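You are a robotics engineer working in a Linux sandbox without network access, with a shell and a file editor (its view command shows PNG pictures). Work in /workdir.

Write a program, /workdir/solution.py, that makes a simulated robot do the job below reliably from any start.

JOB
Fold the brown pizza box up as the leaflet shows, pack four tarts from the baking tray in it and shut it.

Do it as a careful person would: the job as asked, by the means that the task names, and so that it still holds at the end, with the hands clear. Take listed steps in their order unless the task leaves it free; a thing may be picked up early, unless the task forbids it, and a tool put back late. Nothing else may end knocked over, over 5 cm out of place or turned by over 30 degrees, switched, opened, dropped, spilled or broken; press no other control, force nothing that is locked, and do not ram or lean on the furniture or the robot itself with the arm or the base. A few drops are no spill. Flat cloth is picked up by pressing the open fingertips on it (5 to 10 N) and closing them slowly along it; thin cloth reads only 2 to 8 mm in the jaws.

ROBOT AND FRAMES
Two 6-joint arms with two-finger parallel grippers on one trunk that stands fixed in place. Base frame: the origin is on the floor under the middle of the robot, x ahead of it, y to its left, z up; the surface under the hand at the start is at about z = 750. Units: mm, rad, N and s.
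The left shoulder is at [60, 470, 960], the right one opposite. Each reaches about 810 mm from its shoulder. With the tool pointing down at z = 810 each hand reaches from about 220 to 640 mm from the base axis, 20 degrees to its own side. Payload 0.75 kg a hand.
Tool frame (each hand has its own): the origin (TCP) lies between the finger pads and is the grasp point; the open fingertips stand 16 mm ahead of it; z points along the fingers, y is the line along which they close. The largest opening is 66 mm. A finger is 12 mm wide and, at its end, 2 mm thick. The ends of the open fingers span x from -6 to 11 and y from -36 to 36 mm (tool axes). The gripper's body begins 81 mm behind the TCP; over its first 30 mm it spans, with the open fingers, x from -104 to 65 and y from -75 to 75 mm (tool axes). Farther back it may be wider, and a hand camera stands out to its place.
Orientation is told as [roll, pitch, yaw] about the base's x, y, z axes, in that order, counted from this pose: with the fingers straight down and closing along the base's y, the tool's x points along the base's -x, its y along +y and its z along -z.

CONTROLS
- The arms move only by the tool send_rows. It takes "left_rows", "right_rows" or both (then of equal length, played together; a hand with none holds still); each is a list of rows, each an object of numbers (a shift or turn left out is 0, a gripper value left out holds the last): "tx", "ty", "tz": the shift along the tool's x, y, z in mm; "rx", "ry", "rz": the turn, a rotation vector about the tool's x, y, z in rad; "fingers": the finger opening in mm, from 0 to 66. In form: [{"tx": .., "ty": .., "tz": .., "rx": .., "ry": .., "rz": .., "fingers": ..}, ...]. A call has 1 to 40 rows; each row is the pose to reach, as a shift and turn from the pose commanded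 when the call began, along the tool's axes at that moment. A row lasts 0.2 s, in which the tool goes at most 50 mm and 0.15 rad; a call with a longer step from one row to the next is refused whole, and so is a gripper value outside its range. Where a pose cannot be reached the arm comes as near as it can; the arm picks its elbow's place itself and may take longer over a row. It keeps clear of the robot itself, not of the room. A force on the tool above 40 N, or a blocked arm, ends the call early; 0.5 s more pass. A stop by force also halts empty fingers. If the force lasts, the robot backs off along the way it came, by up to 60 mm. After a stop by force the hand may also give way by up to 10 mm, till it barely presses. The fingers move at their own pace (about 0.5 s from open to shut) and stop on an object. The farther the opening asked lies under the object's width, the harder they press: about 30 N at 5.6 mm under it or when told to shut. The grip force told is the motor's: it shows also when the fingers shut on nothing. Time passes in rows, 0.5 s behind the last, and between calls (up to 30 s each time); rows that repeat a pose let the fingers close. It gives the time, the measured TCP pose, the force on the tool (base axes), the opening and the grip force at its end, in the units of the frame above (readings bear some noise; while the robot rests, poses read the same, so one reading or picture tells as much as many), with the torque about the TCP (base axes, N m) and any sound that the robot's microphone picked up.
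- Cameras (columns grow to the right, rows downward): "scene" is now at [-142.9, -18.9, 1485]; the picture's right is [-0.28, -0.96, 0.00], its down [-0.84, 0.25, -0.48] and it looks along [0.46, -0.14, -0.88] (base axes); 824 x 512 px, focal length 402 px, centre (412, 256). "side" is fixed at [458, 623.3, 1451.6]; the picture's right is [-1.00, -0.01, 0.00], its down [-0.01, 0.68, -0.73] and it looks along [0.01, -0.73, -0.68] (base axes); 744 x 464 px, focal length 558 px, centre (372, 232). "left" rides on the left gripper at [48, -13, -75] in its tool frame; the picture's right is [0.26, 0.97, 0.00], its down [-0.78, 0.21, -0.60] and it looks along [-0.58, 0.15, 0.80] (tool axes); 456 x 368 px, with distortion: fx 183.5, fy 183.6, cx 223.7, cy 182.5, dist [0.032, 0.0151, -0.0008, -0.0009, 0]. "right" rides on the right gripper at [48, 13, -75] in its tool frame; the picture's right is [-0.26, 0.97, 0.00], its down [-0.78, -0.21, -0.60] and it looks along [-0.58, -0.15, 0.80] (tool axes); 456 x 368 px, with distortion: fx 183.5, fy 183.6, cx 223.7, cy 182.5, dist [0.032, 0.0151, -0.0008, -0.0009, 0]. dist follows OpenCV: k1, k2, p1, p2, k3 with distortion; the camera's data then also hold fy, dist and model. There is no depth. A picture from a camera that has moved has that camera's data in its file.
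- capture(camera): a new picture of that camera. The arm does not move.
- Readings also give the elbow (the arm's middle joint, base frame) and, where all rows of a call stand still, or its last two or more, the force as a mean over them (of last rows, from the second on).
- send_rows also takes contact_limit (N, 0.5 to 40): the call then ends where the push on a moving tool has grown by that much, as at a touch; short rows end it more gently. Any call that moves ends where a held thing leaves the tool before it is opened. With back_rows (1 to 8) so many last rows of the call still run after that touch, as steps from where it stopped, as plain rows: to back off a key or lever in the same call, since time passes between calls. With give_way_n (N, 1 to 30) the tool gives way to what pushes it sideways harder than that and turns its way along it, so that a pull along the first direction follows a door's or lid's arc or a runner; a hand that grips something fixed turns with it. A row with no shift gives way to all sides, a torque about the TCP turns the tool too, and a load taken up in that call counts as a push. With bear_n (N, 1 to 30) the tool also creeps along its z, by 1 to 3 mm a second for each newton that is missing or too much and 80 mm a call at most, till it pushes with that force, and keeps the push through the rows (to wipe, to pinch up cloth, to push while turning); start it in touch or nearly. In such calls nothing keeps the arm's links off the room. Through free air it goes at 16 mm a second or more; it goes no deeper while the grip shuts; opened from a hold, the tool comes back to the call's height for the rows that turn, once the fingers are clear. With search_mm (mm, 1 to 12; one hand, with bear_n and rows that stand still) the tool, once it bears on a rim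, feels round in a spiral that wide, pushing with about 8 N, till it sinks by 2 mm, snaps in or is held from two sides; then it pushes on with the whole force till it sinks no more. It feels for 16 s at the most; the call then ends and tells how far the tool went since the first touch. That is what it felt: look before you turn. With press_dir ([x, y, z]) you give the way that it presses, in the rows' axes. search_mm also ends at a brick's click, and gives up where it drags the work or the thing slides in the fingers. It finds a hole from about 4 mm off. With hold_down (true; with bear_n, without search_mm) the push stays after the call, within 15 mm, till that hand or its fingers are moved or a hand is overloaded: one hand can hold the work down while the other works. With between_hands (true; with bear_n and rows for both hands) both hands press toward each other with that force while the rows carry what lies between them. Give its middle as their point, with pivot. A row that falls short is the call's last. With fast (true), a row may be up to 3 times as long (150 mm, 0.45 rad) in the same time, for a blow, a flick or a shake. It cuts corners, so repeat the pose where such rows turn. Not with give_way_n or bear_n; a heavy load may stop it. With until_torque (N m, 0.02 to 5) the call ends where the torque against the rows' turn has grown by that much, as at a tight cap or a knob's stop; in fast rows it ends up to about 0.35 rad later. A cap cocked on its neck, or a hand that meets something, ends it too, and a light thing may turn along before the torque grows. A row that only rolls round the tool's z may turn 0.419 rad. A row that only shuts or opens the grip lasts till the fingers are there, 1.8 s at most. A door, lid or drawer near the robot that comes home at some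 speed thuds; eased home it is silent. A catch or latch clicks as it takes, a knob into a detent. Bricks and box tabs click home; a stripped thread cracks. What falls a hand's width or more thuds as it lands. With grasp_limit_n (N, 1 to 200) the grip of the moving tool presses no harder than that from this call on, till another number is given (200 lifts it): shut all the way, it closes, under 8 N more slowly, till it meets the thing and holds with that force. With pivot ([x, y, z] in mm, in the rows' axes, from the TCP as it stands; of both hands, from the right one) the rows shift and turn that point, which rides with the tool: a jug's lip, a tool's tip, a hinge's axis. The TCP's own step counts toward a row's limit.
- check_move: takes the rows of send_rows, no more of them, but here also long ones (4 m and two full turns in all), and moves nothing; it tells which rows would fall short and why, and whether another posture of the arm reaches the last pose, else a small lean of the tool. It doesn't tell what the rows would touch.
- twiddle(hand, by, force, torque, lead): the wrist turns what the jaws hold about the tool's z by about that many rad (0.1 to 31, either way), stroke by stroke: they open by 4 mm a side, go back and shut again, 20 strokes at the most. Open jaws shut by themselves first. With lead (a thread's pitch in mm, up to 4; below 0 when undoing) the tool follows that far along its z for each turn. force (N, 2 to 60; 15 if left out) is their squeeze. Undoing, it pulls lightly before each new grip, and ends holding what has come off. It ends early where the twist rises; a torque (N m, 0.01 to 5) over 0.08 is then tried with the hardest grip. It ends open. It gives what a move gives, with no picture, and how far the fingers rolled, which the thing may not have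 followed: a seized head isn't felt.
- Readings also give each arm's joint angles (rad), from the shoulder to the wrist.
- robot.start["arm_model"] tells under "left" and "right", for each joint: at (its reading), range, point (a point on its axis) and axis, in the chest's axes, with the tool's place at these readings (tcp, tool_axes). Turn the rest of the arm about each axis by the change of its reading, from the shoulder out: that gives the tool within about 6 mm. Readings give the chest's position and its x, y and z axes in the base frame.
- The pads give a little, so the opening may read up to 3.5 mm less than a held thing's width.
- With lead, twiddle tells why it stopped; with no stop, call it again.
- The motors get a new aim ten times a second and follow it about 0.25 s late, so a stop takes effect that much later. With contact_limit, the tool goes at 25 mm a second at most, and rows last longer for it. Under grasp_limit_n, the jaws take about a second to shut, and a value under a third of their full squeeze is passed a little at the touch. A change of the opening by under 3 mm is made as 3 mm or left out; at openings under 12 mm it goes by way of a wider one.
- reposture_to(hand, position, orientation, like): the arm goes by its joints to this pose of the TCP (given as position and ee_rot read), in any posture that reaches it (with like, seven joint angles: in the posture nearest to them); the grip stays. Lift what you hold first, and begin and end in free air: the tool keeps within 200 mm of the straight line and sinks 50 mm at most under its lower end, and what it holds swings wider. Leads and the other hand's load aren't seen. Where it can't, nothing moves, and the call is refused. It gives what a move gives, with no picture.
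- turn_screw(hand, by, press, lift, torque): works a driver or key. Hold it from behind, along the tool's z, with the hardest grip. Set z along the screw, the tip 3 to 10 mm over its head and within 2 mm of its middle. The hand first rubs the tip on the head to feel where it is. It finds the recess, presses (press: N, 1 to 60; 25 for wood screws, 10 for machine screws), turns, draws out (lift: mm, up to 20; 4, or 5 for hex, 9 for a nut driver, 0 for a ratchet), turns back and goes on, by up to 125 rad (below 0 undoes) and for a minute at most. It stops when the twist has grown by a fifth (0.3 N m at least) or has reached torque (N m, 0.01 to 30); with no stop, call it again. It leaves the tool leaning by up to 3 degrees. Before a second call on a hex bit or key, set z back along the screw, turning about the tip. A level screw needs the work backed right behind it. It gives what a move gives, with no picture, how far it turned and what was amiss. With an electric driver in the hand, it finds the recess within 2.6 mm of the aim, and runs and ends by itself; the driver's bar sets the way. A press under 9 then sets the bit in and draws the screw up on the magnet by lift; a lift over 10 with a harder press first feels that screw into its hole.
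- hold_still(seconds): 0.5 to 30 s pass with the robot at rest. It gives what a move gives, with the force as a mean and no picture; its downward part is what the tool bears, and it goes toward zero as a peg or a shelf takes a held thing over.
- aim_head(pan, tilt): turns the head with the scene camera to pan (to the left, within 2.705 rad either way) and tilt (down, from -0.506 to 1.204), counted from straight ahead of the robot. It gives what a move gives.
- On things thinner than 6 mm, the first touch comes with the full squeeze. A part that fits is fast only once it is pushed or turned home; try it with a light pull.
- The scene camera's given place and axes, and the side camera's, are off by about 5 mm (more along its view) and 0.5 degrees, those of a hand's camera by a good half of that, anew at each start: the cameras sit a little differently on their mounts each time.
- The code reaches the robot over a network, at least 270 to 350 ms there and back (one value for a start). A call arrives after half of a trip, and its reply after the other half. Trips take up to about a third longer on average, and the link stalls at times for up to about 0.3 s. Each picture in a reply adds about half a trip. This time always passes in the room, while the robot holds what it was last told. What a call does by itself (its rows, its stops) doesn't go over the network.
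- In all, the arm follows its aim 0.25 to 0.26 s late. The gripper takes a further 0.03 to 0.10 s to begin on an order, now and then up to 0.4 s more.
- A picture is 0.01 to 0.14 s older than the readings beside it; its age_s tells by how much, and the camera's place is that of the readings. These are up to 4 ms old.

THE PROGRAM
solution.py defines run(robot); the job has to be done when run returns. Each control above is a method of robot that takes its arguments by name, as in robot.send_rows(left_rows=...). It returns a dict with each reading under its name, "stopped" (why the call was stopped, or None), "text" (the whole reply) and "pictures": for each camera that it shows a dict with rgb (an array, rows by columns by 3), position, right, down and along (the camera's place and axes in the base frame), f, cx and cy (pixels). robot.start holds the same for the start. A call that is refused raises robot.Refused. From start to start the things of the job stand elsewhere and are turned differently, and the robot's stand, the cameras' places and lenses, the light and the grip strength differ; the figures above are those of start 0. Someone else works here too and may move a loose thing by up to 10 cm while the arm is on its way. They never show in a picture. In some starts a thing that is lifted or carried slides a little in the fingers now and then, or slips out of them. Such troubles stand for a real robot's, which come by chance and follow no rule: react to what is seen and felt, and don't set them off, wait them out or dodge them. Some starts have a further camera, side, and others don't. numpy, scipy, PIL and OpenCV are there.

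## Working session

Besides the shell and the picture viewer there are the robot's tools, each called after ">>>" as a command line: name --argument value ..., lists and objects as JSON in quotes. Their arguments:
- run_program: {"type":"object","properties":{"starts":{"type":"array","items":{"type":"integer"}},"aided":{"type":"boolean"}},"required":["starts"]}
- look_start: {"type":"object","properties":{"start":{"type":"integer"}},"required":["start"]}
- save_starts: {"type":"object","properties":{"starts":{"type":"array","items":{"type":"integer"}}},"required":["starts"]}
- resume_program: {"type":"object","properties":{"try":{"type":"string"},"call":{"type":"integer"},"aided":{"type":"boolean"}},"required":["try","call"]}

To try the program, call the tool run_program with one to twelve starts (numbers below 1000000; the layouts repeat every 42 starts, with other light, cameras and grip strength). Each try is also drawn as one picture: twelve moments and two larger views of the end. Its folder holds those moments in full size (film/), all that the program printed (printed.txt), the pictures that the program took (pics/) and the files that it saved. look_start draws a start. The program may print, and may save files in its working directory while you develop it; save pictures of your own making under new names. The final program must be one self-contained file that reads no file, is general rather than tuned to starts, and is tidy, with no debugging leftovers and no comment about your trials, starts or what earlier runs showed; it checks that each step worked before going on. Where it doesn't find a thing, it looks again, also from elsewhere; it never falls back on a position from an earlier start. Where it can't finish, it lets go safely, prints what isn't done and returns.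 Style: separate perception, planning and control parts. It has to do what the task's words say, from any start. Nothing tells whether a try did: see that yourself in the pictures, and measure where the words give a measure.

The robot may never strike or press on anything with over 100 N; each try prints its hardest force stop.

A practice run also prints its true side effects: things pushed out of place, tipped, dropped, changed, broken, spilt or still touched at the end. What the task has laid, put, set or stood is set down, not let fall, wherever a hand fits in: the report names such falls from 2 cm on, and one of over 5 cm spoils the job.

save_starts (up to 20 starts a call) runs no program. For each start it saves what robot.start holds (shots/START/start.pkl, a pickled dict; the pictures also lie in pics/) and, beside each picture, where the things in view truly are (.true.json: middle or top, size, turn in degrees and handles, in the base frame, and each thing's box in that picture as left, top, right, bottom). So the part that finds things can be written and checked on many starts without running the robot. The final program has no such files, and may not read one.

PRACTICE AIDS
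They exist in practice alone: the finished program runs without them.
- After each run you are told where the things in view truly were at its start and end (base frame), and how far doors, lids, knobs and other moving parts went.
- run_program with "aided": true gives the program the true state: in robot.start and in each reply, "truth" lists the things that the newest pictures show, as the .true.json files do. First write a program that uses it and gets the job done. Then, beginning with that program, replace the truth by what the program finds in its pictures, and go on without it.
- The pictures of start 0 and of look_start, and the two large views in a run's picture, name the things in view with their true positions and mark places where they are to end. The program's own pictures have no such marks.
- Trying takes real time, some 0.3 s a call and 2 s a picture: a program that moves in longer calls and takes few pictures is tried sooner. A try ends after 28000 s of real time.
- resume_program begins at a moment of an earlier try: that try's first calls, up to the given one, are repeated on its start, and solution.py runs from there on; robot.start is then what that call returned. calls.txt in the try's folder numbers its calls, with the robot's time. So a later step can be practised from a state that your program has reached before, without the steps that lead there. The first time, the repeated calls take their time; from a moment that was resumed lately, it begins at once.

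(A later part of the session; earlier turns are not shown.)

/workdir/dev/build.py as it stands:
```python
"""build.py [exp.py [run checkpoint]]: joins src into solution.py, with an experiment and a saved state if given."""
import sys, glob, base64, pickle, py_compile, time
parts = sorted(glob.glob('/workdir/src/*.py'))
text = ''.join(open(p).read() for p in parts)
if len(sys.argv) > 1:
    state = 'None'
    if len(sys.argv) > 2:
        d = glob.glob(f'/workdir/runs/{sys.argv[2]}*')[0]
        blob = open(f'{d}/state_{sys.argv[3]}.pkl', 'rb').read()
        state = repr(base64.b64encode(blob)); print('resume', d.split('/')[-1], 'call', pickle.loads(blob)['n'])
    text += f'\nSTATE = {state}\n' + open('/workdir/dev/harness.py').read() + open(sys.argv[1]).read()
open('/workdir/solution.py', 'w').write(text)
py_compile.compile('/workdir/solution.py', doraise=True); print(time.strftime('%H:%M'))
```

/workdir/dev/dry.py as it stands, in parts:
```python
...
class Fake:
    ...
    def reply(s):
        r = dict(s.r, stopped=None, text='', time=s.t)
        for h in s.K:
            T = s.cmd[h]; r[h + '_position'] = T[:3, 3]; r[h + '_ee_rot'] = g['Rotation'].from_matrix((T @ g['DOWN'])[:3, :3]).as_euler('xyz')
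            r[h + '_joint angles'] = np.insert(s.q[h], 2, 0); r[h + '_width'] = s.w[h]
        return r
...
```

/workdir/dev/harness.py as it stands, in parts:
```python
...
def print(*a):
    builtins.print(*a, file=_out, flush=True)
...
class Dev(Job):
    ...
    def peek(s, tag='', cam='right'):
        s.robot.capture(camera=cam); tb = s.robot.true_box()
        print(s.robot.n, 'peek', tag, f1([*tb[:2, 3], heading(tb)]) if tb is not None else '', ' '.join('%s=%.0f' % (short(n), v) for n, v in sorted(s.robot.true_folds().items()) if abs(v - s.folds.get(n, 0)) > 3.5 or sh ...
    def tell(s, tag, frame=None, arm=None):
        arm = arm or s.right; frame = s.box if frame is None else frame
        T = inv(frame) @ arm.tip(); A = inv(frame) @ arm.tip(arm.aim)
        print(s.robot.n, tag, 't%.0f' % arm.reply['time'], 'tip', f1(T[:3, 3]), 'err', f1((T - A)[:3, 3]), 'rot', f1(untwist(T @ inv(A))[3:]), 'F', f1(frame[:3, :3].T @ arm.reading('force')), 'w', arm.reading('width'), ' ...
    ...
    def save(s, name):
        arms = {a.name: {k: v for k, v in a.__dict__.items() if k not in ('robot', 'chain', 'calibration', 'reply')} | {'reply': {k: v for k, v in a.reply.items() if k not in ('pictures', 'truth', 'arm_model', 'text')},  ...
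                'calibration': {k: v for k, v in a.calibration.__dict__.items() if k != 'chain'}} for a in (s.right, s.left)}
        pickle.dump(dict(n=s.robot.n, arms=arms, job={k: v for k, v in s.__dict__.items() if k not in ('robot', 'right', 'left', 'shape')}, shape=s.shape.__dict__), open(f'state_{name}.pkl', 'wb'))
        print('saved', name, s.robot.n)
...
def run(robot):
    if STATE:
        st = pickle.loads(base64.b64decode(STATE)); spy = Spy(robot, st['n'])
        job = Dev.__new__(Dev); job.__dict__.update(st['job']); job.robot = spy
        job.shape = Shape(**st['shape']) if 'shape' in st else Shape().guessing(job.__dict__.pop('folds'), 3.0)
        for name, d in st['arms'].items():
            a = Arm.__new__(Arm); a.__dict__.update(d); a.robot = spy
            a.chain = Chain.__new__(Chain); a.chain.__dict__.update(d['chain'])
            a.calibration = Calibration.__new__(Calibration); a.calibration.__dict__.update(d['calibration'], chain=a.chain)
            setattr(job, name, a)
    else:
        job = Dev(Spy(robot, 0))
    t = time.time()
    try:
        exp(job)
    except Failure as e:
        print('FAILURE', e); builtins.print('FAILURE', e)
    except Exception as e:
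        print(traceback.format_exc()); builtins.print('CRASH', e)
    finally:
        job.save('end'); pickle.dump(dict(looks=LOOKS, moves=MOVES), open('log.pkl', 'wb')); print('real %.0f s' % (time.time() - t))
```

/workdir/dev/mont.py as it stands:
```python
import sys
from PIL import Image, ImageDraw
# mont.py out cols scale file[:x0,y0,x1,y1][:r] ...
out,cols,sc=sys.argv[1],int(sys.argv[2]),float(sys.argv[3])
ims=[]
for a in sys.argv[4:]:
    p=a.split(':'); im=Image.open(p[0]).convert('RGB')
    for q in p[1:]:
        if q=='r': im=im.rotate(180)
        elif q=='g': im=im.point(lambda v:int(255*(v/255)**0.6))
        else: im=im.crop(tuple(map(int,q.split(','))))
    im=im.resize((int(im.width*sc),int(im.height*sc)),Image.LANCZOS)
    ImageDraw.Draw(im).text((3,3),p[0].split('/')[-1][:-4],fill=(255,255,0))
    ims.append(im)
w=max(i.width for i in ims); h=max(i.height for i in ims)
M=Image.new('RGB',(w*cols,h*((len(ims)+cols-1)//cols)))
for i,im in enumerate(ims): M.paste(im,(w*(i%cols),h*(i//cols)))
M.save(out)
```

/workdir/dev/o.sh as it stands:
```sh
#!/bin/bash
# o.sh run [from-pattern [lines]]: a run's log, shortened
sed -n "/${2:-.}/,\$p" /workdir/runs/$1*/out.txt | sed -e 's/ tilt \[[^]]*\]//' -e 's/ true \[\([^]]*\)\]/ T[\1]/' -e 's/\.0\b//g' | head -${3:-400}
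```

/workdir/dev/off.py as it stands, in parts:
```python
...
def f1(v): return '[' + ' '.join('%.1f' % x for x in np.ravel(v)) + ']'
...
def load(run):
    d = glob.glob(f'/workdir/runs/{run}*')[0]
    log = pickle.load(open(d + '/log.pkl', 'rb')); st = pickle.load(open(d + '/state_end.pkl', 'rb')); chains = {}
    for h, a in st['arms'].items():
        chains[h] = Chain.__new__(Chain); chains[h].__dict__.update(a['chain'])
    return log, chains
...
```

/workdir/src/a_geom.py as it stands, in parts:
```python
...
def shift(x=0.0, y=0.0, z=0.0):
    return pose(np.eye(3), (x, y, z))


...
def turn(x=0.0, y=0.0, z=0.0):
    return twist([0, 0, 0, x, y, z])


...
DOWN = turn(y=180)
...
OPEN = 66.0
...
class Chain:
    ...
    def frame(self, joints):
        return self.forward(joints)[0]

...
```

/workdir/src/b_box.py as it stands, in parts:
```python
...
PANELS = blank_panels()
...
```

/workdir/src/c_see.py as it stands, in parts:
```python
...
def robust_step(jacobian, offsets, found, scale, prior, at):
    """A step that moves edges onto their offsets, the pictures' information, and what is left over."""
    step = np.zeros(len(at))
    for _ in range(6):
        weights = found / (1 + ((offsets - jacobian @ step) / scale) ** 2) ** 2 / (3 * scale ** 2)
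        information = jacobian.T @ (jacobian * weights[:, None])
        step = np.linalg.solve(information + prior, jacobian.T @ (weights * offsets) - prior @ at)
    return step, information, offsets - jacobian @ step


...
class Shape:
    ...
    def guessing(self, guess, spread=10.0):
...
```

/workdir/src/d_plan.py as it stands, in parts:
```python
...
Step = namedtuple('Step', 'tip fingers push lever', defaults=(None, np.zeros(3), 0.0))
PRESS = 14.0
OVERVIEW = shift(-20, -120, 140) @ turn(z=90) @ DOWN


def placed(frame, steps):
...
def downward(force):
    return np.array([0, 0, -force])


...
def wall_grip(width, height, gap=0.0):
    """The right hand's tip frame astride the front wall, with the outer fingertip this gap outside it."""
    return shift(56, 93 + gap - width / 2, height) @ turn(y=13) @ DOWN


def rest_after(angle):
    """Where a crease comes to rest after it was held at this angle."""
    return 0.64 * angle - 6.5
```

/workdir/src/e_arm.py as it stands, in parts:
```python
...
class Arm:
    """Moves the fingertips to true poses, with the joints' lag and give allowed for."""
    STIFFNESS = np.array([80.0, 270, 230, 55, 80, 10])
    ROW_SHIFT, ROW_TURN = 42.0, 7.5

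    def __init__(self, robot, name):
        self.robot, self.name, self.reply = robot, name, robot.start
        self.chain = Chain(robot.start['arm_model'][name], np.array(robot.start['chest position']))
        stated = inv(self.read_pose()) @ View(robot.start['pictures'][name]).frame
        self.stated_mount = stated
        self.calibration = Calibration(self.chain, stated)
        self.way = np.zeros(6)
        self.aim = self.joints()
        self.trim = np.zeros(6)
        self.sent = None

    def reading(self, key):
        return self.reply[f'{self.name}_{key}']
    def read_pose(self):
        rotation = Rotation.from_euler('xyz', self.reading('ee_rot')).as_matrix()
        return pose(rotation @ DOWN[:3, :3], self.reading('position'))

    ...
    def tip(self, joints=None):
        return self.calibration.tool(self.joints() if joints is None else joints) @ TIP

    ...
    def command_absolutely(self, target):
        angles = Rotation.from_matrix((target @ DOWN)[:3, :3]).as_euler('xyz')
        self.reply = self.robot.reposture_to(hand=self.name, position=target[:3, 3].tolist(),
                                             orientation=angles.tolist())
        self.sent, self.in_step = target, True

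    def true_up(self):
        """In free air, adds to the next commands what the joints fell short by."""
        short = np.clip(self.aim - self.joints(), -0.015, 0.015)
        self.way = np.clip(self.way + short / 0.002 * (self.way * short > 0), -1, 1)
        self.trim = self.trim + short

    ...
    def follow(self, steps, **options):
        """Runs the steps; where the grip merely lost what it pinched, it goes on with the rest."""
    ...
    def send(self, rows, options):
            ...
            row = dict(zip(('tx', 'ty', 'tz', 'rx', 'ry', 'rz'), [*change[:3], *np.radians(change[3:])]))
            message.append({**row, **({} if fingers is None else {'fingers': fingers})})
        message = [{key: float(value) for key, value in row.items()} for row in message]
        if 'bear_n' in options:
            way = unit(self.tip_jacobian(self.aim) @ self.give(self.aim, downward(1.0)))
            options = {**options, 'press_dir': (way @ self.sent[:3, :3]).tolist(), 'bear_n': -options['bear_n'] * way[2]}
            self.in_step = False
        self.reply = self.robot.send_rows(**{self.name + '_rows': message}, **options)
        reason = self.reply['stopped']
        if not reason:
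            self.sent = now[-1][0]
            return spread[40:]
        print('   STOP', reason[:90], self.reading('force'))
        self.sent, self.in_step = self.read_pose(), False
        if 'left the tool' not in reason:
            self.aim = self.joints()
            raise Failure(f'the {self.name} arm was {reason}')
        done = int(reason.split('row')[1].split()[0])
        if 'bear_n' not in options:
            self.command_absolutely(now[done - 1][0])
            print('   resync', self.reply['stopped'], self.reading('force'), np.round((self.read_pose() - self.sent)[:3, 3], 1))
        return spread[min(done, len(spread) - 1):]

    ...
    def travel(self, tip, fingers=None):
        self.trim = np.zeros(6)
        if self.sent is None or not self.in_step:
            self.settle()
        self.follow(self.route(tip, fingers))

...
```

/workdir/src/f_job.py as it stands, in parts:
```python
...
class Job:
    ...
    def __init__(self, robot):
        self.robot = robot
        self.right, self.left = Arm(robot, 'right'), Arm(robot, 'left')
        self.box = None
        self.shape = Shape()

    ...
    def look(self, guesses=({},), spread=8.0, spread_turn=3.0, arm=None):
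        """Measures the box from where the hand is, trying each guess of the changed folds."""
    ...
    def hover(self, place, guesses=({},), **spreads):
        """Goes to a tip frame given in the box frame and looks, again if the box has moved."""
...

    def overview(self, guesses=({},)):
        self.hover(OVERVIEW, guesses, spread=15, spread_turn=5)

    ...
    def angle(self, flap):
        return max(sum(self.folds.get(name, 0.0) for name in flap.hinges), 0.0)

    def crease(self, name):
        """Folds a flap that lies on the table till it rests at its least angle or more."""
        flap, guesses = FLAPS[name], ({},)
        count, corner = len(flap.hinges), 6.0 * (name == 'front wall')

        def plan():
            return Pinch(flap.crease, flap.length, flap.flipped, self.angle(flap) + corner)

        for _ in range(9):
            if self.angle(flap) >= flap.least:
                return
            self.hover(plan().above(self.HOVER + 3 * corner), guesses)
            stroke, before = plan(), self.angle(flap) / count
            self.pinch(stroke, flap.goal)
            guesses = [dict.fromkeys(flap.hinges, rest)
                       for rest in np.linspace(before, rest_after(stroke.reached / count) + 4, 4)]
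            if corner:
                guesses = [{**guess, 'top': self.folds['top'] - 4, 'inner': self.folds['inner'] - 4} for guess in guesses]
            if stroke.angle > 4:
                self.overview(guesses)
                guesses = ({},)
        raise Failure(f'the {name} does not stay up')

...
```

>>> resume_program --try "033_start0" --call 380 --aided true

```text
start 0: the program ran to its end; ended at 796 s after 10 calls; force stops 1, the hardest at 41 N; side effects: tart box front is still touched; tart box inner is still touched; picture: runs/034_start0/film.png
truly, at the start (base frame, mm): brown pizza box middle [438.0, -149.0, 751.0], turned 156.0 degrees; tart middle [501.0, 224.0, 764.0], turned 87.0 degrees; brown pizza box inside top [438.0, -150.0, 753.0], turned 156.0 degrees; tart middle [564.0, 124.0, 764.0], turned 37.0 degrees; tart middle [583.0, 206.0, 764.0], turned 137.0 degrees; tart middle [482.0, 143.0, 764.0], turned -13.0 degrees; baking tray middle [532.0, 174.0, 754.0], turned -13.0 degrees; brown pizza box right front ear middle [385.0, 3.0, 751.0], turned to -0.0 degrees (shut 90.0, open 0.0); brown pizza box right side middle [337.0, -104.0, 751.0], turned to 0.0 degrees (shut 90.0, open 0.0); red towel middle [416.0, 440.0, 771.0], its own corners [[446.0, 491.0, 751.0], [460.0, 377.0, 751.0], [414.0, 402.0, 787.0], [389.0, 546.0, 751.0]], 27% lying open; brown pizza box right back ear middle [291.0, -209.0, 751.0], turned to 0.0 degrees (shut 90.0, open 0.0); brown pizza box inner wall middle [508.0, 7.0, 751.0], turned to 0.0 degrees (shut 90.0, open 0.0); brown pizza box wall top middle [497.0, -18.0, 751.0], turned to -0.0 degrees (shut 90.0, open 0.0); brown pizza box front wall middle [486.0, -43.0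, 751.0], turned to -0.0 degrees (shut 90.0, open 0.0); brown pizza box back wall middle [391.0, -255.0, 751.0], turned to -0.0 degrees (shut 90.0, open 0.0); brown pizza box right lid wing middle [253.0, -317.0, 751.0], turned to 0.0 degrees (shut 90.0, open 0.0)
truly, at the end (base frame, mm): brown pizza box middle [384.0, -203.0, 754.0], turned 179.0 degrees; tart middle [501.0, 224.0, 764.0], turned 87.0 degrees; brown pizza box inside top [384.0, -205.0, 755.0], turned 179.0 degrees; tart middle [564.0, 124.0, 764.0], turned 37.0 degrees; tart middle [583.0, 206.0, 764.0], turned 137.0 degrees; tart middle [482.0, 143.0, 764.0], turned -13.0 degrees; brown pizza box left front ear middle [443.0, -115.0, 778.0], turned to 89.6 degrees (shut 90.0, open 0.0); brown pizza box wall top middle [385.0, -114.0, 801.0], turned to 81.8 degrees (shut 90.0, open 0.0); brown pizza box inner wall middle [385.0, -118.0, 778.0], turned to 98.7 degrees (shut 90.0, open 0.0); brown pizza box front wall middle [385.0, -111.0, 777.0], turned to 89.6 degrees (shut 90.0, open 0.0); brown pizza box left side middle [471.0, -204.0, 779.0], turned to 88.9 degrees (shut 90.0, open 0.0); brown pizza box right side middle [297.0, -202.0, 777.0], turned to 88.8 degrees (shut 90.0, open 0.0); brown pizza box right back ear middle [323.0, -294.0, 779.0], turned to 82.3 degrees (shut 90.0, open 0.0); brown pizza box left back ear middle [443.0, -295.0, 780.0], turned to 83.9 degrees (shut 90.0, open 0.0); brown pizza box back wall middle [383.0, -319.0, 755.0], turned to -1.0 degrees (shut 90.0, open 0.0); baking tray middle [532.0, 174.0, 754.0], turned -13.0 degrees
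truly, parts that move: brown pizza box right front ear turns from 90 (shut) to 0 (open) degrees: -0 at the start, -0 to 91.4 on the way, 89.6 at the end; brown pizza box right side turns from 90 (shut) to 0 (open) degrees: 0 at the start, 0 to 88.8 on the way, 88.8 at the end; brown pizza box right back ear turns from 90 (shut) to 0 (open) degrees: 0 at the start, 0 to 82.3 on the way, 82.3 at the end; brown pizza box inner wall turns from 90 (shut) to 0 (open) degrees: 0 at the start, 0 to 121.6 on the way, 98.7 at the end; brown pizza box wall top turns from 90 (shut) to 0 (open) degrees: -0 at the start, -0 to 81.9 on the way, 81.8 at the end; brown pizza box front wall turns from 90 (shut) to 0 (open) degrees: -0 at the start, -0 to 90.5 on the way, 89.6 at the end; brown pizza box back wall turns from 90 (shut) to 0 (open) degrees: -0 at the start, -1.2 to 1.1 on the way, -1 at the end; brown pizza box right lid wing turns from 90 (shut) to 0 (open) degrees: 0 at the start, 0 to 0.2 on the way, 0.2 at the end
FAILURE the left arm was stopped in row 3 (left hand): the force on the tool passed its limit at 41 N (the readings are from after the stop); the commanded pose is now the measured one
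```

```bash
cd /workdir && dev/o.sh 034
```

```text
[396.8 -210.7 750] -0.5516337990868099
382 near t787 tip [-56.4 77.6 51.6] err [-1.4 2.6 -7.4] rot [0.8 0.3 -0.2] F [0.4 1.1 3.7] w 0 g 23.7
384 press t790 tip [-55.2 74.6 50] err [-0.2 -0.4 1] rot [-0.3 -0.3 -0] F [-0.2 0.7 11.8] w 0 g 23.6
385 peek front top inner ffe nfe ns fs [387 -204 0] ffe=90 fs=88 front=90 inner=119 nfe=90 ns=88 top=60
386 press t792 tip [-55.1 74.9 49.9] err [-0.1 -0.1 0.9] rot [-0.4 -0.5 -0.5] F [2.4 -4.1 22] w 0 g 23.7
387 peek front top inner ffe nfe ns fs [387 -204 0] ffe=90 fs=88 front=90 inner=118 nfe=90 ns=88 top=61
388 press t794 tip [-55.3 75.6 49] err [-0.3 0.6 0] rot [-0.2 -0.6 -0.5] F [0.8 -4.8 31.3] w 0 g 23
389 peek front top inner ffe nfe ns fs [386 -204 0] ffe=90 fs=88 front=90 inner=110 nfe=90 ns=88 top=70
   HEARD 390 heard: click, click
   STOP stopped in row 3 (left hand): the force on the tool passed its limit at 41 N (the readings [0.5, -0.8, 0.9]
FAILURE the left arm was stopped in row 3 (left hand): the force on the tool passed its limit at 41 N (the readings are from after the stop); the commanded pose is now the measured one
saved end 390
real 12 s
```

```bash
cd /workdir && sed -n 372,381p runs/033_start0/calls.txt | cut -c1-260; python3 - <<'EOF'
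exec(open('/workdir/dev/off.py').read())
log,ch=load('033')
for m in log['moves']:
    if m['n']>=362:
        T=ch[m['arm']].frame(m['joints']); print(m['n'],m['arm'],f1(T[:3,3]),'meas-sent',f1((T-m['sent'])[:3,3]),'meas-aim',f1((T-ch[m['arm']].frame(m['aim']))[:3,3]),m['force'])
EOF
```

```text
372 774.4 s send_rows
373 774.7 s capture
374 775.2 s capture
375 778.4 s send_rows
376 779.4 s reposture_to
377 781.1 s send_rows
378 781.5 s capture
379 783.6 s send_rows
380 783.9 s capture
381 785.6 s send_rows
362 left [333.1 -115.6 800.4] meas-sent [1.9 -5.2 14.9] meas-aim [1.1 -4.4 12.7] [-2.0, 5.4, 19.2]
364 left [333.8 -112.9 799.0] meas-sent [-4.1 10.4 -29.9] meas-aim [0.7 2.7 -1.4] [-3.2, 7.7, -0.3]
366 right [390.6 -253.9 854.1] meas-sent [-5.8 -3.6 -13.4] meas-aim [-0.4 -1.4 0.0] [0.4, 0.7, -1.4]
368 right [452.3 -136.1 864.4] meas-sent [-2.6 -1.4 -7.4] meas-aim [-0.7 0.6 -0.6] [-4.5, -3.4, -0.2]
372 right [453.1 -137.5 798.2] meas-sent [-1.2 -3.1 -3.7] meas-aim [-0.1 -0.9 0.3] [0.5, -0.2, 2.3]
376 right [454.5 -123.2 797.5] meas-sent [-0.3 -6.2 -7.5] meas-aim [1.2 -1.2 -0.5] [-1.8, -1.9, 0.4]
377 right [453.8 -122.2 797.4] meas-sent [-1.0 -5.2 -7.6] meas-aim [0.5 -0.2 -0.6] [0.9, -0.1, 0.5]
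379 left [336.3 -66.4 864.7] meas-sent [0.4 3.3 -32.9] meas-aim [2.3 0.3 -11.3] [3.1, -4.1, -1.7]
381 right [452.3 -122.1 793.2] meas-sent [-0.8 -1.7 -3.4] meas-aim [-1.0 -0.1 -4.8] [1.3, 0.9, 5.7]
383 right [452.3 -122.0 792.5] meas-sent [0.3 0.4 7.4] meas-aim [-1.0 -0.0 -3.5] [-0.9, -1.6, 13.3]
385 right [451.5 -122.8 784.0] meas-sent [3.7 4.1 14.0] meas-aim [-1.8 -0.8 -9.0] [0.4, 0.1, 18.8]
387 right [450.9 -122.9 782.3] meas-sent [6.5 7.2 22.2] meas-aim [-2.4 -0.9 -7.7] [3.2, 2.3, 27.9]
389 right [450.1 -122.2 782.6] meas-sent [-4.0 -4.6 -11.8] meas-aim [-3.2 -0.2 -7.4] [-1.3, -1.1, -0.2]
```

```bash
cd /workdir && python3 - <<'EOF'
p='src/e_arm.py'; s=open(p).read()
s=s.replace("""        self.sent = None

    def reading""","""        self.sent, self.in_step, self.other = None, False, None

    def reading""")
s=s.replace("""        print('   STOP', reason[:90], self.reading('force'))
        self.sent, self.in_step = self.read_pose(), False
""","""        print('   STOP', reason[:90], self.reading('force'))
        self.sent, self.in_step = self.read_pose(), False
        if self.other.in_step:
            self.other.command_absolutely(self.other.sent)
""")
s=s.replace("""        reason = self.reply['stopped']
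        if not reason:""","""        self.clicked = self.clicked or 'click' in self.reply['text']
        reason = self.reply['stopped']
        if not reason:""")
s=s.replace("""    ROW_SHIFT, ROW_TURN = 42.0, 7.5
""","""    ROW_SHIFT, ROW_TURN = 42.0, 7.5
    clicked = False
""")
open(p,'w').write(s)
p='src/f_job.py'; s=open(p).read()
s=s.replace("""        self.box = None
""","""        self.right.other, self.left.other = self.left, self.right
        self.box = None
""")
open(p,'w').write(s)
p='dev/harness.py'; s=open(p).read()
s=s.replace("('robot', 'chain', 'calibration', 'reply')}","('robot', 'chain', 'calibration', 'reply', 'other')}")
s=s.replace("""            setattr(job, name, a)
""","""            setattr(job, name, a); a.__dict__.setdefault('in_step', False)
        job.right.other, job.left.other = job.left, job.right
""")
open(p,'w').write(s)
EOF
cat > dev/x2.py <<'EOF'
def exp(j):
    names = 'front top inner ffe nfe ns fs'; arm = j.left
    print([k for k in j.robot.start])
    j.shape = j.shape.guessing({'front': 90, 'top': 60, 'inner': 120, 'near side': 88, 'far side': 88}, 2.0)
    right_box = j.box
    grip = j.right.tip()
    j.right.follow([Step(grip, 0.0, downward(f)) for f in (4, 8, 8, 8)], grasp_limit_n=7); j.tell('eased'); j.peek(names)
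    arm.command_absolutely(arm.sent)
    j.look(arm=arm)
    def spot(rise): return j.box @ shift(-55, 75, 49 + rise) @ turn(x=-40) @ DOWN
    arm.travel(spot(35), 0.0)
    arm.follow([Step(spot(r)) for r in (20, 12, 10, 10)]); arm.true_up(); j.tell('near', arm=arm)
    arm.follow([Step(spot(r)) for r in (5, 2)])
    j.right.follow([Step(grip, 0.0, downward(f)) for f in (11, 14, 14)]); j.tell('right')
    for f in (5, 10, 14, 18, 22, 26):
        arm.follow([Step(spot(0), None, downward(f))] * 3); j.tell('press', arm=arm); j.peek(names)
        if arm.clicked: break
    j.peek(names, 'left'); j.save('ridge')
    arm.follow([Step(spot(0), None, downward(f)) for f in (10, 0)] + [Step(spot(r)) for r in (10, 30, 60, 90)]); j.peek(names)
    now = j.right.tip()
    j.right.follow([Step(now, 0.0)] * 2 + [Step(now, 30.0)] * 2); j.peek(names)
    j.right.follow([Step(shift(z=r) @ now, 40.0) for r in (20, 50, 80)])
    j.box = right_box
    j.overview([{'front': 90, 'top': 85, 'inner': 95}]); j.peek(names); j.save('front')
EOF
python3 dev/build.py dev/x2.py 033 pinched && python3 dev/dry.py 0
```

```text
resume 033_start0 call 380
20:39
sim time 32.59999999999995
```

>>> resume_program --try "033_start0" --call 380 --aided true

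```text
start 0: the program ran to its end; ended at 816 s after 27 calls; force stops 0; side effects: none; picture: runs/035_start0/film.png
truly, at the start (base frame, mm): brown pizza box middle [438.0, -149.0, 751.0], turned 156.0 degrees; tart middle [501.0, 224.0, 764.0], turned 87.0 degrees; brown pizza box inside top [438.0, -150.0, 753.0], turned 156.0 degrees; tart middle [564.0, 124.0, 764.0], turned 37.0 degrees; tart middle [583.0, 206.0, 764.0], turned 137.0 degrees; tart middle [482.0, 143.0, 764.0], turned -13.0 degrees; baking tray middle [532.0, 174.0, 754.0], turned -13.0 degrees; brown pizza box right front ear middle [385.0, 3.0, 751.0], turned to -0.0 degrees (shut 90.0, open 0.0); brown pizza box right side middle [337.0, -104.0, 751.0], turned to 0.0 degrees (shut 90.0, open 0.0); red towel middle [416.0, 440.0, 771.0], its own corners [[446.0, 491.0, 751.0], [460.0, 377.0, 751.0], [414.0, 402.0, 787.0], [389.0, 546.0, 751.0]], 27% lying open; brown pizza box right back ear middle [291.0, -209.0, 751.0], turned to 0.0 degrees (shut 90.0, open 0.0); brown pizza box inner wall middle [508.0, 7.0, 751.0], turned to 0.0 degrees (shut 90.0, open 0.0); brown pizza box wall top middle [497.0, -18.0, 751.0], turned to -0.0 degrees (shut 90.0, open 0.0); brown pizza box front wall middle [486.0, -43.0, 751.0], turned to -0.0 degrees (shut 90.0, open 0.0); brown pizza box back wall middle [391.0, -255.0, 751.0], turned to -0.0 degrees (shut 90.0, open 0.0); brown pizza box right lid wing middle [253.0, -317.0, 751.0], turned to 0.0 degrees (shut 90.0, open 0.0)
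truly, at the end (base frame, mm): brown pizza box middle [385.0, -204.0, 752.0], turned 179.0 degrees; tart middle [501.0, 224.0, 764.0], turned 87.0 degrees; brown pizza box inside top [385.0, -205.0, 753.0], turned 179.0 degrees; tart middle [564.0, 124.0, 764.0], turned 37.0 degrees; tart middle [583.0, 206.0, 764.0], turned 137.0 degrees; tart middle [482.0, 143.0, 764.0], turned -13.0 degrees; brown pizza box wall top middle [386.0, -115.0, 800.0], turned to 82.0 degrees (shut 90.0, open 0.0); brown pizza box right front ear middle [328.0, -114.0, 776.0], turned to 89.6 degrees (shut 90.0, open 0.0); brown pizza box inner wall middle [386.0, -119.0, 777.0], turned to 97.0 degrees (shut 90.0, open 0.0); brown pizza box front wall middle [386.0, -112.0, 776.0], turned to 89.4 degrees (shut 90.0, open 0.0); brown pizza box right back ear middle [324.0, -295.0, 776.0], turned to 82.3 degrees (shut 90.0, open 0.0); brown pizza box left back ear middle [444.0, -295.0, 776.0], turned to 83.9 degrees (shut 90.0, open 0.0); brown pizza box right side middle [298.0, -202.0, 776.0], turned to 88.9 degrees (shut 90.0, open 0.0); brown pizza box back wall middle [383.0, -319.0, 752.0], turned to -0.0 degrees (shut 90.0, open 0.0); brown pizza box lid middle [382.0, -430.0, 751.0], turned to 0.0 degrees (shut 90.0, open 0.0); brown pizza box left side middle [472.0, -205.0, 776.0], turned to 88.9 degrees (shut 90.0, open 0.0)
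truly, parts that move: brown pizza box right front ear turns from 90 (shut) to 0 (open) degrees: -0 at the start, -0 to 89.6 on the way, 89.6 at the end; brown pizza box right side turns from 90 (shut) to 0 (open) degrees: 0 at the start, 0 to 88.9 on the way, 88.9 at the end; brown pizza box right back ear turns from 90 (shut) to 0 (open) degrees: 0 at the start, 0 to 82.3 on the way, 82.3 at the end; brown pizza box inner wall turns from 90 (shut) to 0 (open) degrees: 0 at the start, 0 to 120.1 on the way, 97 at the end; brown pizza box wall top turns from 90 (shut) to 0 (open) degrees: -0 at the start, -0 to 83.6 on the way, 82 at the end; brown pizza box front wall turns from 90 (shut) to 0 (open) degrees: -0 at the start, -0 to 90.5 on the way, 89.4 at the end; brown pizza box back wall turns from 90 (shut) to 0 (open) degrees: -0 at the start, -1.3 to -0 on the way, -0 at the end; brown pizza box right lid wing turns from 90 (shut) to 0 (open) degrees: 0 at the start, 0 to 0 on the way, 0 at the end
```

```bash
cd /workdir && dev/o.sh 035
```

```text
['stopped', 'text', 'time', 'left_position', 'left_ee_rot', 'left_force', 'left_ft_torque', 'left_width', 'left_grasp_force', 'left_joint angles', 'left_elbow', 'right_position', 'right_ee_rot', 'right_force', 'right_ft_torque', 'right_width', 'right_grasp_force', 'right_joint angles', 'right_elbow', 'chest position', 'chest axes', 'head pan, tilt', 'taken', 'truth', 'pictures', 'arm_model']
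381 eased t786 tip [54.8 88.5 23.6] err [-1.7 0.7 -3.8] rot [-0.1 0.4 -0.5] F [0.6 -0.3 3.7] w 8.7 g 6.1
382 peek front top inner ffe nfe ns fs [386 -204 0] fs=88 front=90 inner=119 ns=88 top=60
384 look 235/14 box [391.3 -204.4 750 -0.3] T[386 -204 0] 
386 near t791 tip [-56.8 76.9 57.2] err [-1.8 1.9 -1.8] rot [0.4 0.1 -0.2] F [-0.3 1.4 2.3] w 0 g 23.9
388 right t794 tip [60.5 82.2 23.6] err [-1.6 0.7 -4.2] rot [0 0.4 -0.5] F [-1.6 -1.1 9.8] w 8.7 g 5.8
389 press t795 tip [-55.2 74 49.5] err [-0.2 -1 0.5] rot [-0.1 -0.2 -0] F [-3.7 5 8.1] w 0 g 23.3
390 peek front top inner ffe nfe ns fs [386 -204 0] fs=88 front=90 inner=118 ns=88 top=62
391 press t798 tip [-55.2 74.1 49.3] err [-0.2 -0.9 0.3] rot [-0.1 -0.2 -0.1] F [1 -0.5 9.6] w 0 g 23
392 peek front top inner ffe nfe ns fs [386 -204 0] fs=88 front=90 inner=116 ns=88 top=64
393 press t800 tip [-55.2 74.2 49] err [-0.2 -0.8 0] rot [-0.3 -0.2 -0.3] F [1.5 -2.5 15.8] w 0 g 23.3
394 peek front top inner ffe nfe ns fs [386 -204 0] fs=88 front=90 inner=112 ns=88 top=68
395 press t802 tip [-55.3 74.7 48.2] err [-0.3 -0.3 -0.8] rot [0 -0.2 -0.2] F [3.2 -5.3 20.2] w 0 g 23.6
396 peek front top inner ffe nfe ns fs [386 -204 0] fs=89 front=90 inner=104 ns=89 top=76
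   HEARD 397 heard: click, click
397 press t804 tip [-55.2 75 47.1] err [-0.2 0 -1.9] rot [-0 -0.2 -0.1] F [3.2 -5.1 27.4] w 0 g 23.5
398 peek front top inner ffe nfe ns fs [386 -204 0] fs=89 front=90 inner=98 ns=89 top=82
399 peek front top inner ffe nfe ns fs [385 -204 0] fs=89 front=90 inner=98 nfe=90 ns=89 top=83
saved ridge 399
401 peek front top inner ffe nfe ns fs [385 -204 -1] fs=89 front=90 inner=97 nfe=90 ns=89 top=84
403 peek front top inner ffe nfe ns fs [385 -204 -1] fs=89 front=89 inner=97 nfe=90 ns=89 top=82
406 look 190/15 box [393.1 -212.1 750.1 -0.9] T[385 -204 -1] top=86(82) inner=95(97) nfe=84(90) ffe=84(90)
407 peek front top inner ffe nfe ns fs [385 -204 -1] fs=89 front=89 inner=97 nfe=90 ns=89 top=82
saved front 407
saved end 407
real 32 s
```

```bash
cd /workdir && python3 - <<'EOF'
p='src/d_plan.py'; s=open(p).read()
s=s.replace('''    return shift(56, 93 + gap - width / 2, height) @ turn(y=13) @ DOWN
''','''    return shift(56, 93 + gap - width / 2, height) @ turn(y=13) @ DOWN


def on_ridge(rise):
    """The left hand's tip frame when its shut fingers lie this far above the front wall's top."""
    return shift(-55, 75, 49 + rise) @ turn(x=-40) @ DOWN
''')
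open(p,'w').write(s)
EOF
P=runs/035_start0; python3 dev/mont.py v/m.png 2 1.2 $P/pics/$(ls $P/pics | grep right.png | tail -1):g $P/film/$(ls $P/film | tail -1):g; sed -n 1,12p dev/x1.py
```

```text
def exp(j):
    R = j.right
    j.find_box(); print('found', f1([*j.box[:2, 3], heading(j.box)]))
    j.survey(); print('mount', f1(R.calibration.mount[:3, 3] - R.stated_mount[:3, 3]))
    print('cal', f1(R.calibration.state), f1(np.sqrt(np.diag(R.calibration.doubt))))
    for _ in range(2):
        away = j.box[:2, 3] - R.chain.shoulder[:2]
        if np.linalg.norm(away) < 480: break
        j.drag(np.array([0, math.sqrt(max(460 ** 2 - away[0] ** 2, 150 ** 2)) - away[1]]) * 1.1)
    j.save('cal')
    j.crease('near side', WALL, 0, 80, 148); j.save('near')
    x = np.clip(j.box[0, 3], 390, 430)
```

View /workdir/v/m.png

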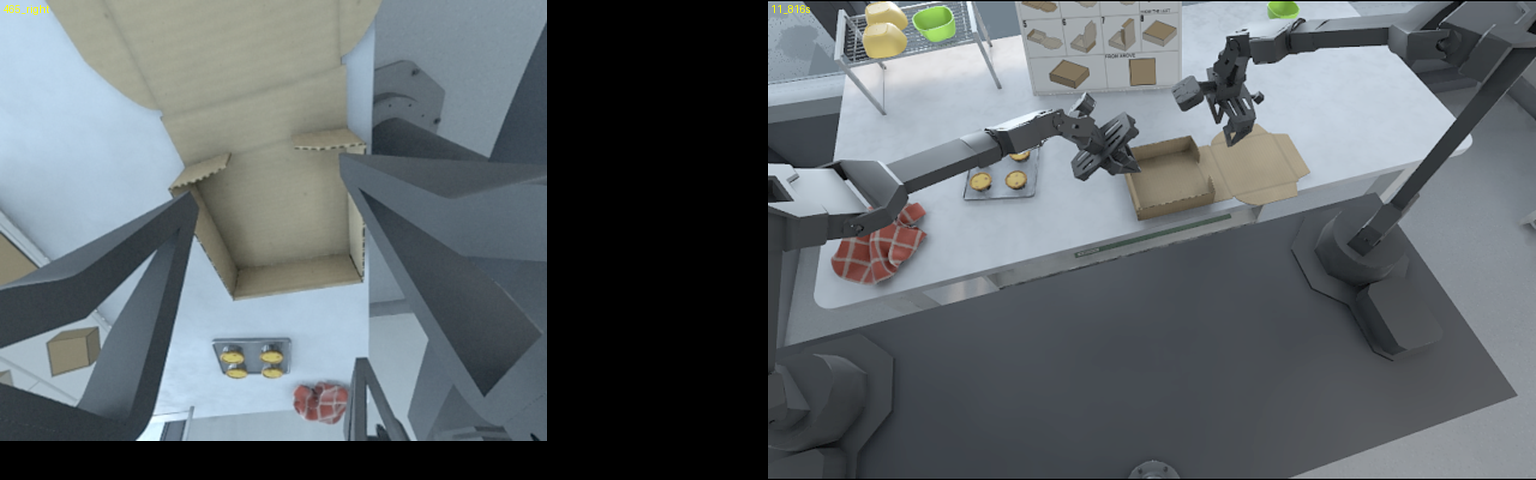

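```bash
cd /workdir && cat dev/t11.py; python3 dev/t11.py; ls shots; python3 dev/mont.py v/m.png 4 0.48 $(for i in 0 1 2 3 4 5 6 7 8 9 10 11 12 13 14 15 16 17 18 19; do echo shots/$i/pics/000_scene.png:g; done)
```

```text
exec(open('/workdir/dev/off.py').read())
ims = []
for s in (0,1,2,3,4,5,6,7,8,9,10,11):
    st, th, B = shot(s)
    v = View(st['pictures']['scene'])
    xs = np.arange(900, 100, -3.3); ys = np.arange(600, -800, -3.3)
    P = np.stack(np.broadcast_arrays(xs[:, None], ys[None], 750.), -1)
    im = v.sample(v.project(apply(inv(v.frame), P))).clip(0, 255).astype(np.uint8).copy()
    def px(x, y): return int((600 - y) / 3.3), int((900 - x) / 3.3)
    for y, c in ((470, (255, 0, 0)), (-470, (0, 0, 255))):
        for r in (570, 690): cv2.circle(im, px(60, y), int(r / 3.3), c, 1)
    cv2.putText(im, str(s), (3, 14), 0, .5, (255, 255, 0)); ims.append(im)
sheet(ims, 3)
0
1
10
11
12
13
14
15
16
17
18
19
2
3
4
5
6
7
8
9
```

View /workdir/v/m.png

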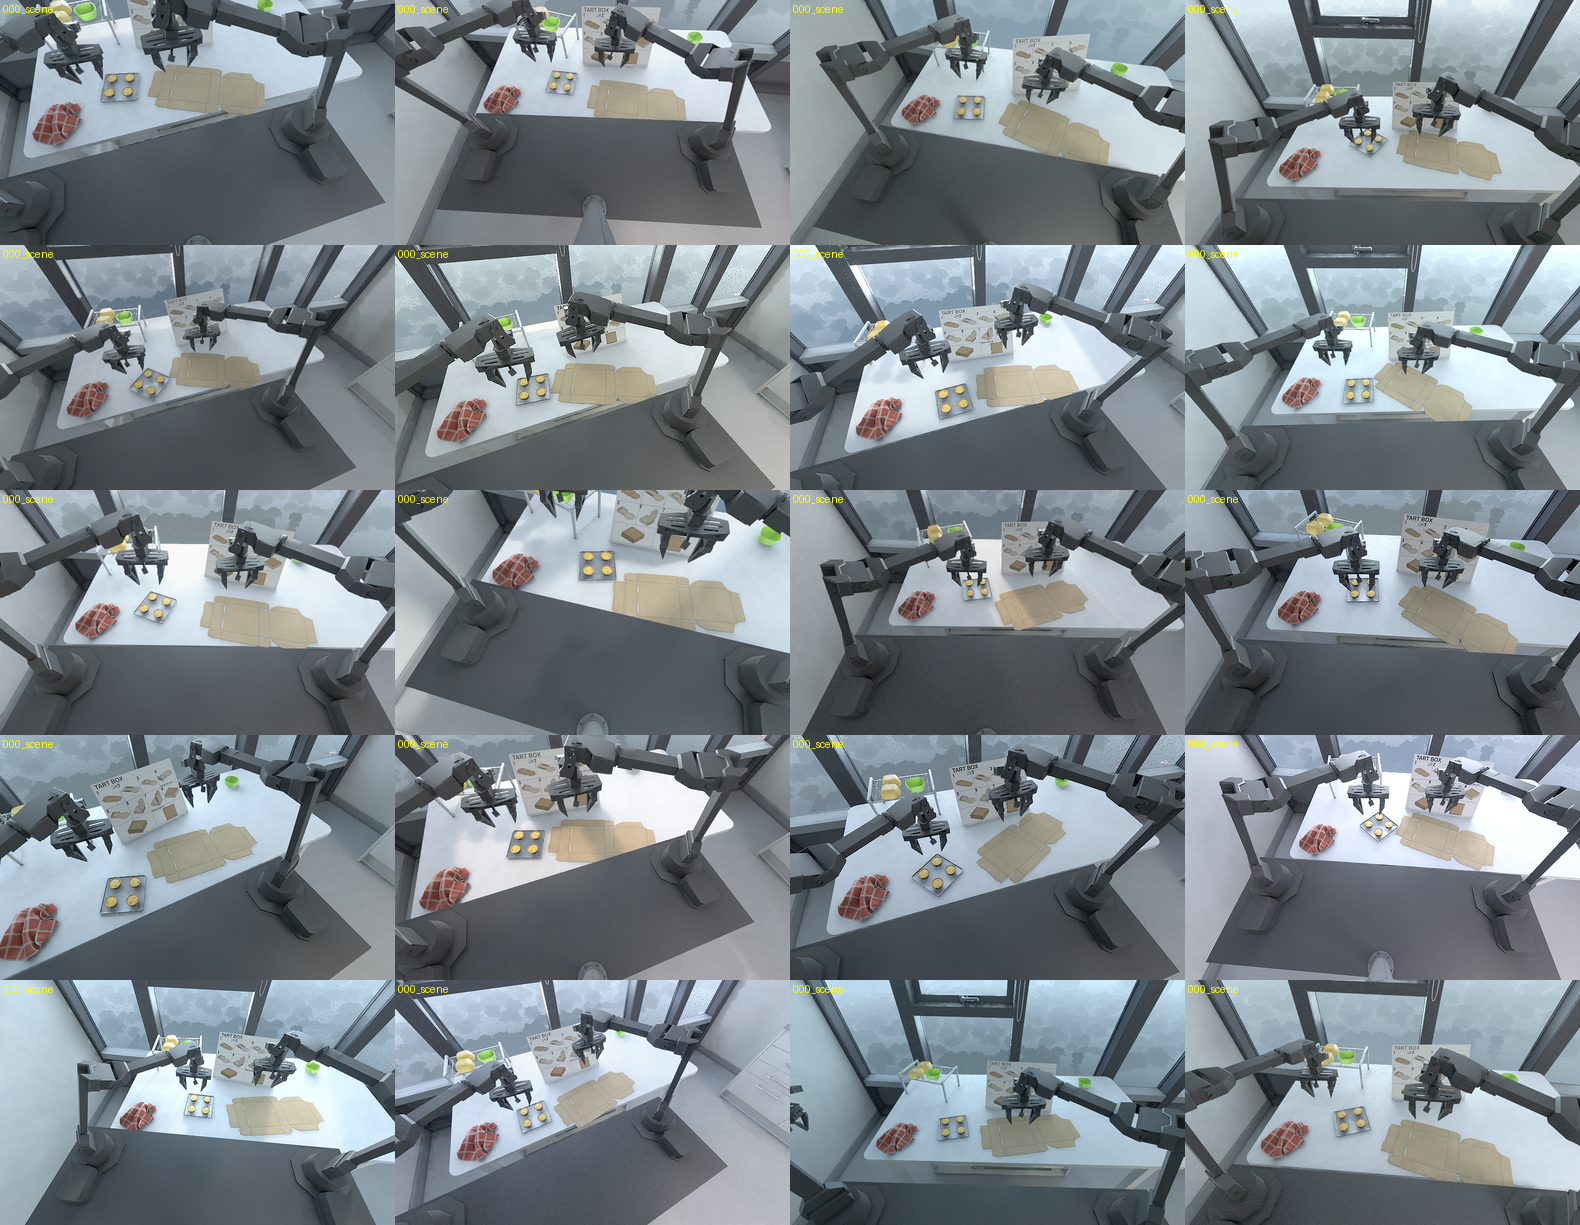

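```bash
cd /workdir && python3 - <<'EOF'
p='src/d_plan.py'; s=open(p).read()
s=s.replace("""OVERVIEW = shift(-20, -120, 140) @ turn(z=90) @ DOWN
""","""OVERVIEW = shift(-20, -120, 140) @ turn(z=90) @ DOWN
LID_VIEW = shift(0, -310, 130) @ turn(z=90) @ DOWN
""")
open(p,'w').write(s)
p='src/f_job.py'; s=open(p).read()
s=s.replace("""    def overview(self, guesses=({},)):
        self.hover(OVERVIEW, guesses, spread=15, spread_turn=5)""","""    def overview(self, guesses=({},), place=OVERVIEW):
        self.hover(place, guesses, spread=15, spread_turn=5)""")
s=s.replace("""            if stroke.angle > 4:
                self.overview(guesses)""","""            if stroke.angle > 4:
                self.overview(guesses, LID_VIEW if PANELS[flap.hinges[0]].parent == 'lid' else OVERVIEW)""")
s=s.replace("for _ in range(9):\n            if self.angle(flap) >= flap.least","for _ in range(6):\n            if self.angle(flap) >= flap.least")
open(p,'w').write(s)
EOF
cat > dev/x2.py <<'EOF'
def exp(j):
    j.left.travel(shift(330, 200, 1000) @ DOWN, OPEN)
    for name in ('far wing', 'lid flap', 'near wing'):
        try: j.crease(name)
        except Failure as e: print('FAILURE', e)
        j.save(name.replace(' ', '_'))
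EOF
python3 dev/build.py dev/x2.py 035 front && python3 dev/dry.py 0
```

```text
resume 035_start0 call 407
20:43
sim time 129.00000000000068
```

>>> resume_program --try "035_start0" --call 407 --aided true

```text
start 0: the program ran to its end; ended at 1248 s after 272 calls; force stops 0; side effects: none; picture: runs/036_start0/film.png
truly, at the start (base frame, mm): brown pizza box middle [438.0, -149.0, 751.0], turned 156.0 degrees; tart middle [501.0, 224.0, 764.0], turned 87.0 degrees; brown pizza box inside top [438.0, -150.0, 753.0], turned 156.0 degrees; tart middle [564.0, 124.0, 764.0], turned 37.0 degrees; tart middle [583.0, 206.0, 764.0], turned 137.0 degrees; tart middle [482.0, 143.0, 764.0], turned -13.0 degrees; baking tray middle [532.0, 174.0, 754.0], turned -13.0 degrees; brown pizza box right front ear middle [385.0, 3.0, 751.0], turned to -0.0 degrees (shut 90.0, open 0.0); brown pizza box right side middle [337.0, -104.0, 751.0], turned to 0.0 degrees (shut 90.0, open 0.0); red towel middle [416.0, 440.0, 771.0], its own corners [[446.0, 491.0, 751.0], [460.0, 377.0, 751.0], [414.0, 402.0, 787.0], [389.0, 546.0, 751.0]], 27% lying open; brown pizza box right back ear middle [291.0, -209.0, 751.0], turned to 0.0 degrees (shut 90.0, open 0.0); brown pizza box inner wall middle [508.0, 7.0, 751.0], turned to 0.0 degrees (shut 90.0, open 0.0); brown pizza box wall top middle [497.0, -18.0, 751.0], turned to -0.0 degrees (shut 90.0, open 0.0); brown pizza box front wall middle [486.0, -43.0, 751.0], turned to -0.0 degrees (shut 90.0, open 0.0); brown pizza box back wall middle [391.0, -255.0, 751.0], turned to -0.0 degrees (shut 90.0, open 0.0); brown pizza box right lid wing middle [253.0, -317.0, 751.0], turned to 0.0 degrees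 (shut 90.0, open 0.0)
truly, at the end (base frame, mm): brown pizza box middle [332.0, -182.0, 752.0], turned 158.0 degrees; tart middle [501.0, 224.0, 764.0], turned 87.0 degrees; brown pizza box inside top [332.0, -184.0, 753.0], turned 158.0 degrees; tart middle [564.0, 124.0, 764.0], turned 37.0 degrees; tart middle [583.0, 206.0, 764.0], turned 137.0 degrees; tart middle [482.0, 143.0, 764.0], turned -13.0 degrees; brown pizza box right lid wing middle [154.0, -359.0, 752.0], turned to 0.3 degrees (shut 90.0, open 0.0); brown pizza box lid middle [249.0, -393.0, 751.0], turned to 0.0 degrees (shut 90.0, open 0.0); brown pizza box lid flap middle [210.0, -491.0, 752.0], turned to 0.6 degrees (shut 90.0, open 0.0); brown pizza box right back ear middle [243.0, -246.0, 776.0], turned to 82.2 degrees (shut 90.0, open 0.0); brown pizza box back wall middle [290.0, -290.0, 751.0], turned to -0.0 degrees (shut 90.0, open 0.0); brown pizza box left lid wing middle [339.0, -431.0, 762.0], turned to 34.2 degrees (shut 90.0, open 0.0); brown pizza box left back ear middle [355.0, -289.0, 776.0], turned to 83.8 degrees (shut 90.0, open 0.0); brown pizza box right side middle [252.0, -150.0, 776.0], turned to 88.8 degrees (shut 90.0, open 0.0); brown pizza box left side middle [413.0, -214.0, 776.0], turned to 88.8 degrees (shut 90.0, open 0.0); baking tray middle [532.0, 174.0, 754.0], turned -13.0 degrees
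truly, parts that move: brown pizza box right front ear turns from 90 (shut) to 0 (open) degrees: -0 at the start, -0 to 89.6 on the way, 89.6 at the end; brown pizza box right side turns from 90 (shut) to 0 (open) degrees: 0 at the start, 0 to 88.9 on the way, 88.8 at the end; brown pizza box right back ear turns from 90 (shut) to 0 (open) degrees: 0 at the start, 0 to 82.3 on the way, 82.2 at the end; brown pizza box inner wall turns from 90 (shut) to 0 (open) degrees: 0 at the start, 0 to 120.1 on the way, 97 at the end; brown pizza box wall top turns from 90 (shut) to 0 (open) degrees: -0 at the start, -0 to 83.6 on the way, 82 at the end; brown pizza box front wall turns from 90 (shut) to 0 (open) degrees: -0 at the start, -0 to 90.5 on the way, 89.4 at the end; brown pizza box back wall turns from 90 (shut) to 0 (open) degrees: -0 at the start, -1.3 to -0 on the way, -0 at the end; brown pizza box right lid wing turns from 90 (shut) to 0 (open) degrees: 0 at the start, 0 to 0.3 on the way, 0.3 at the end
```

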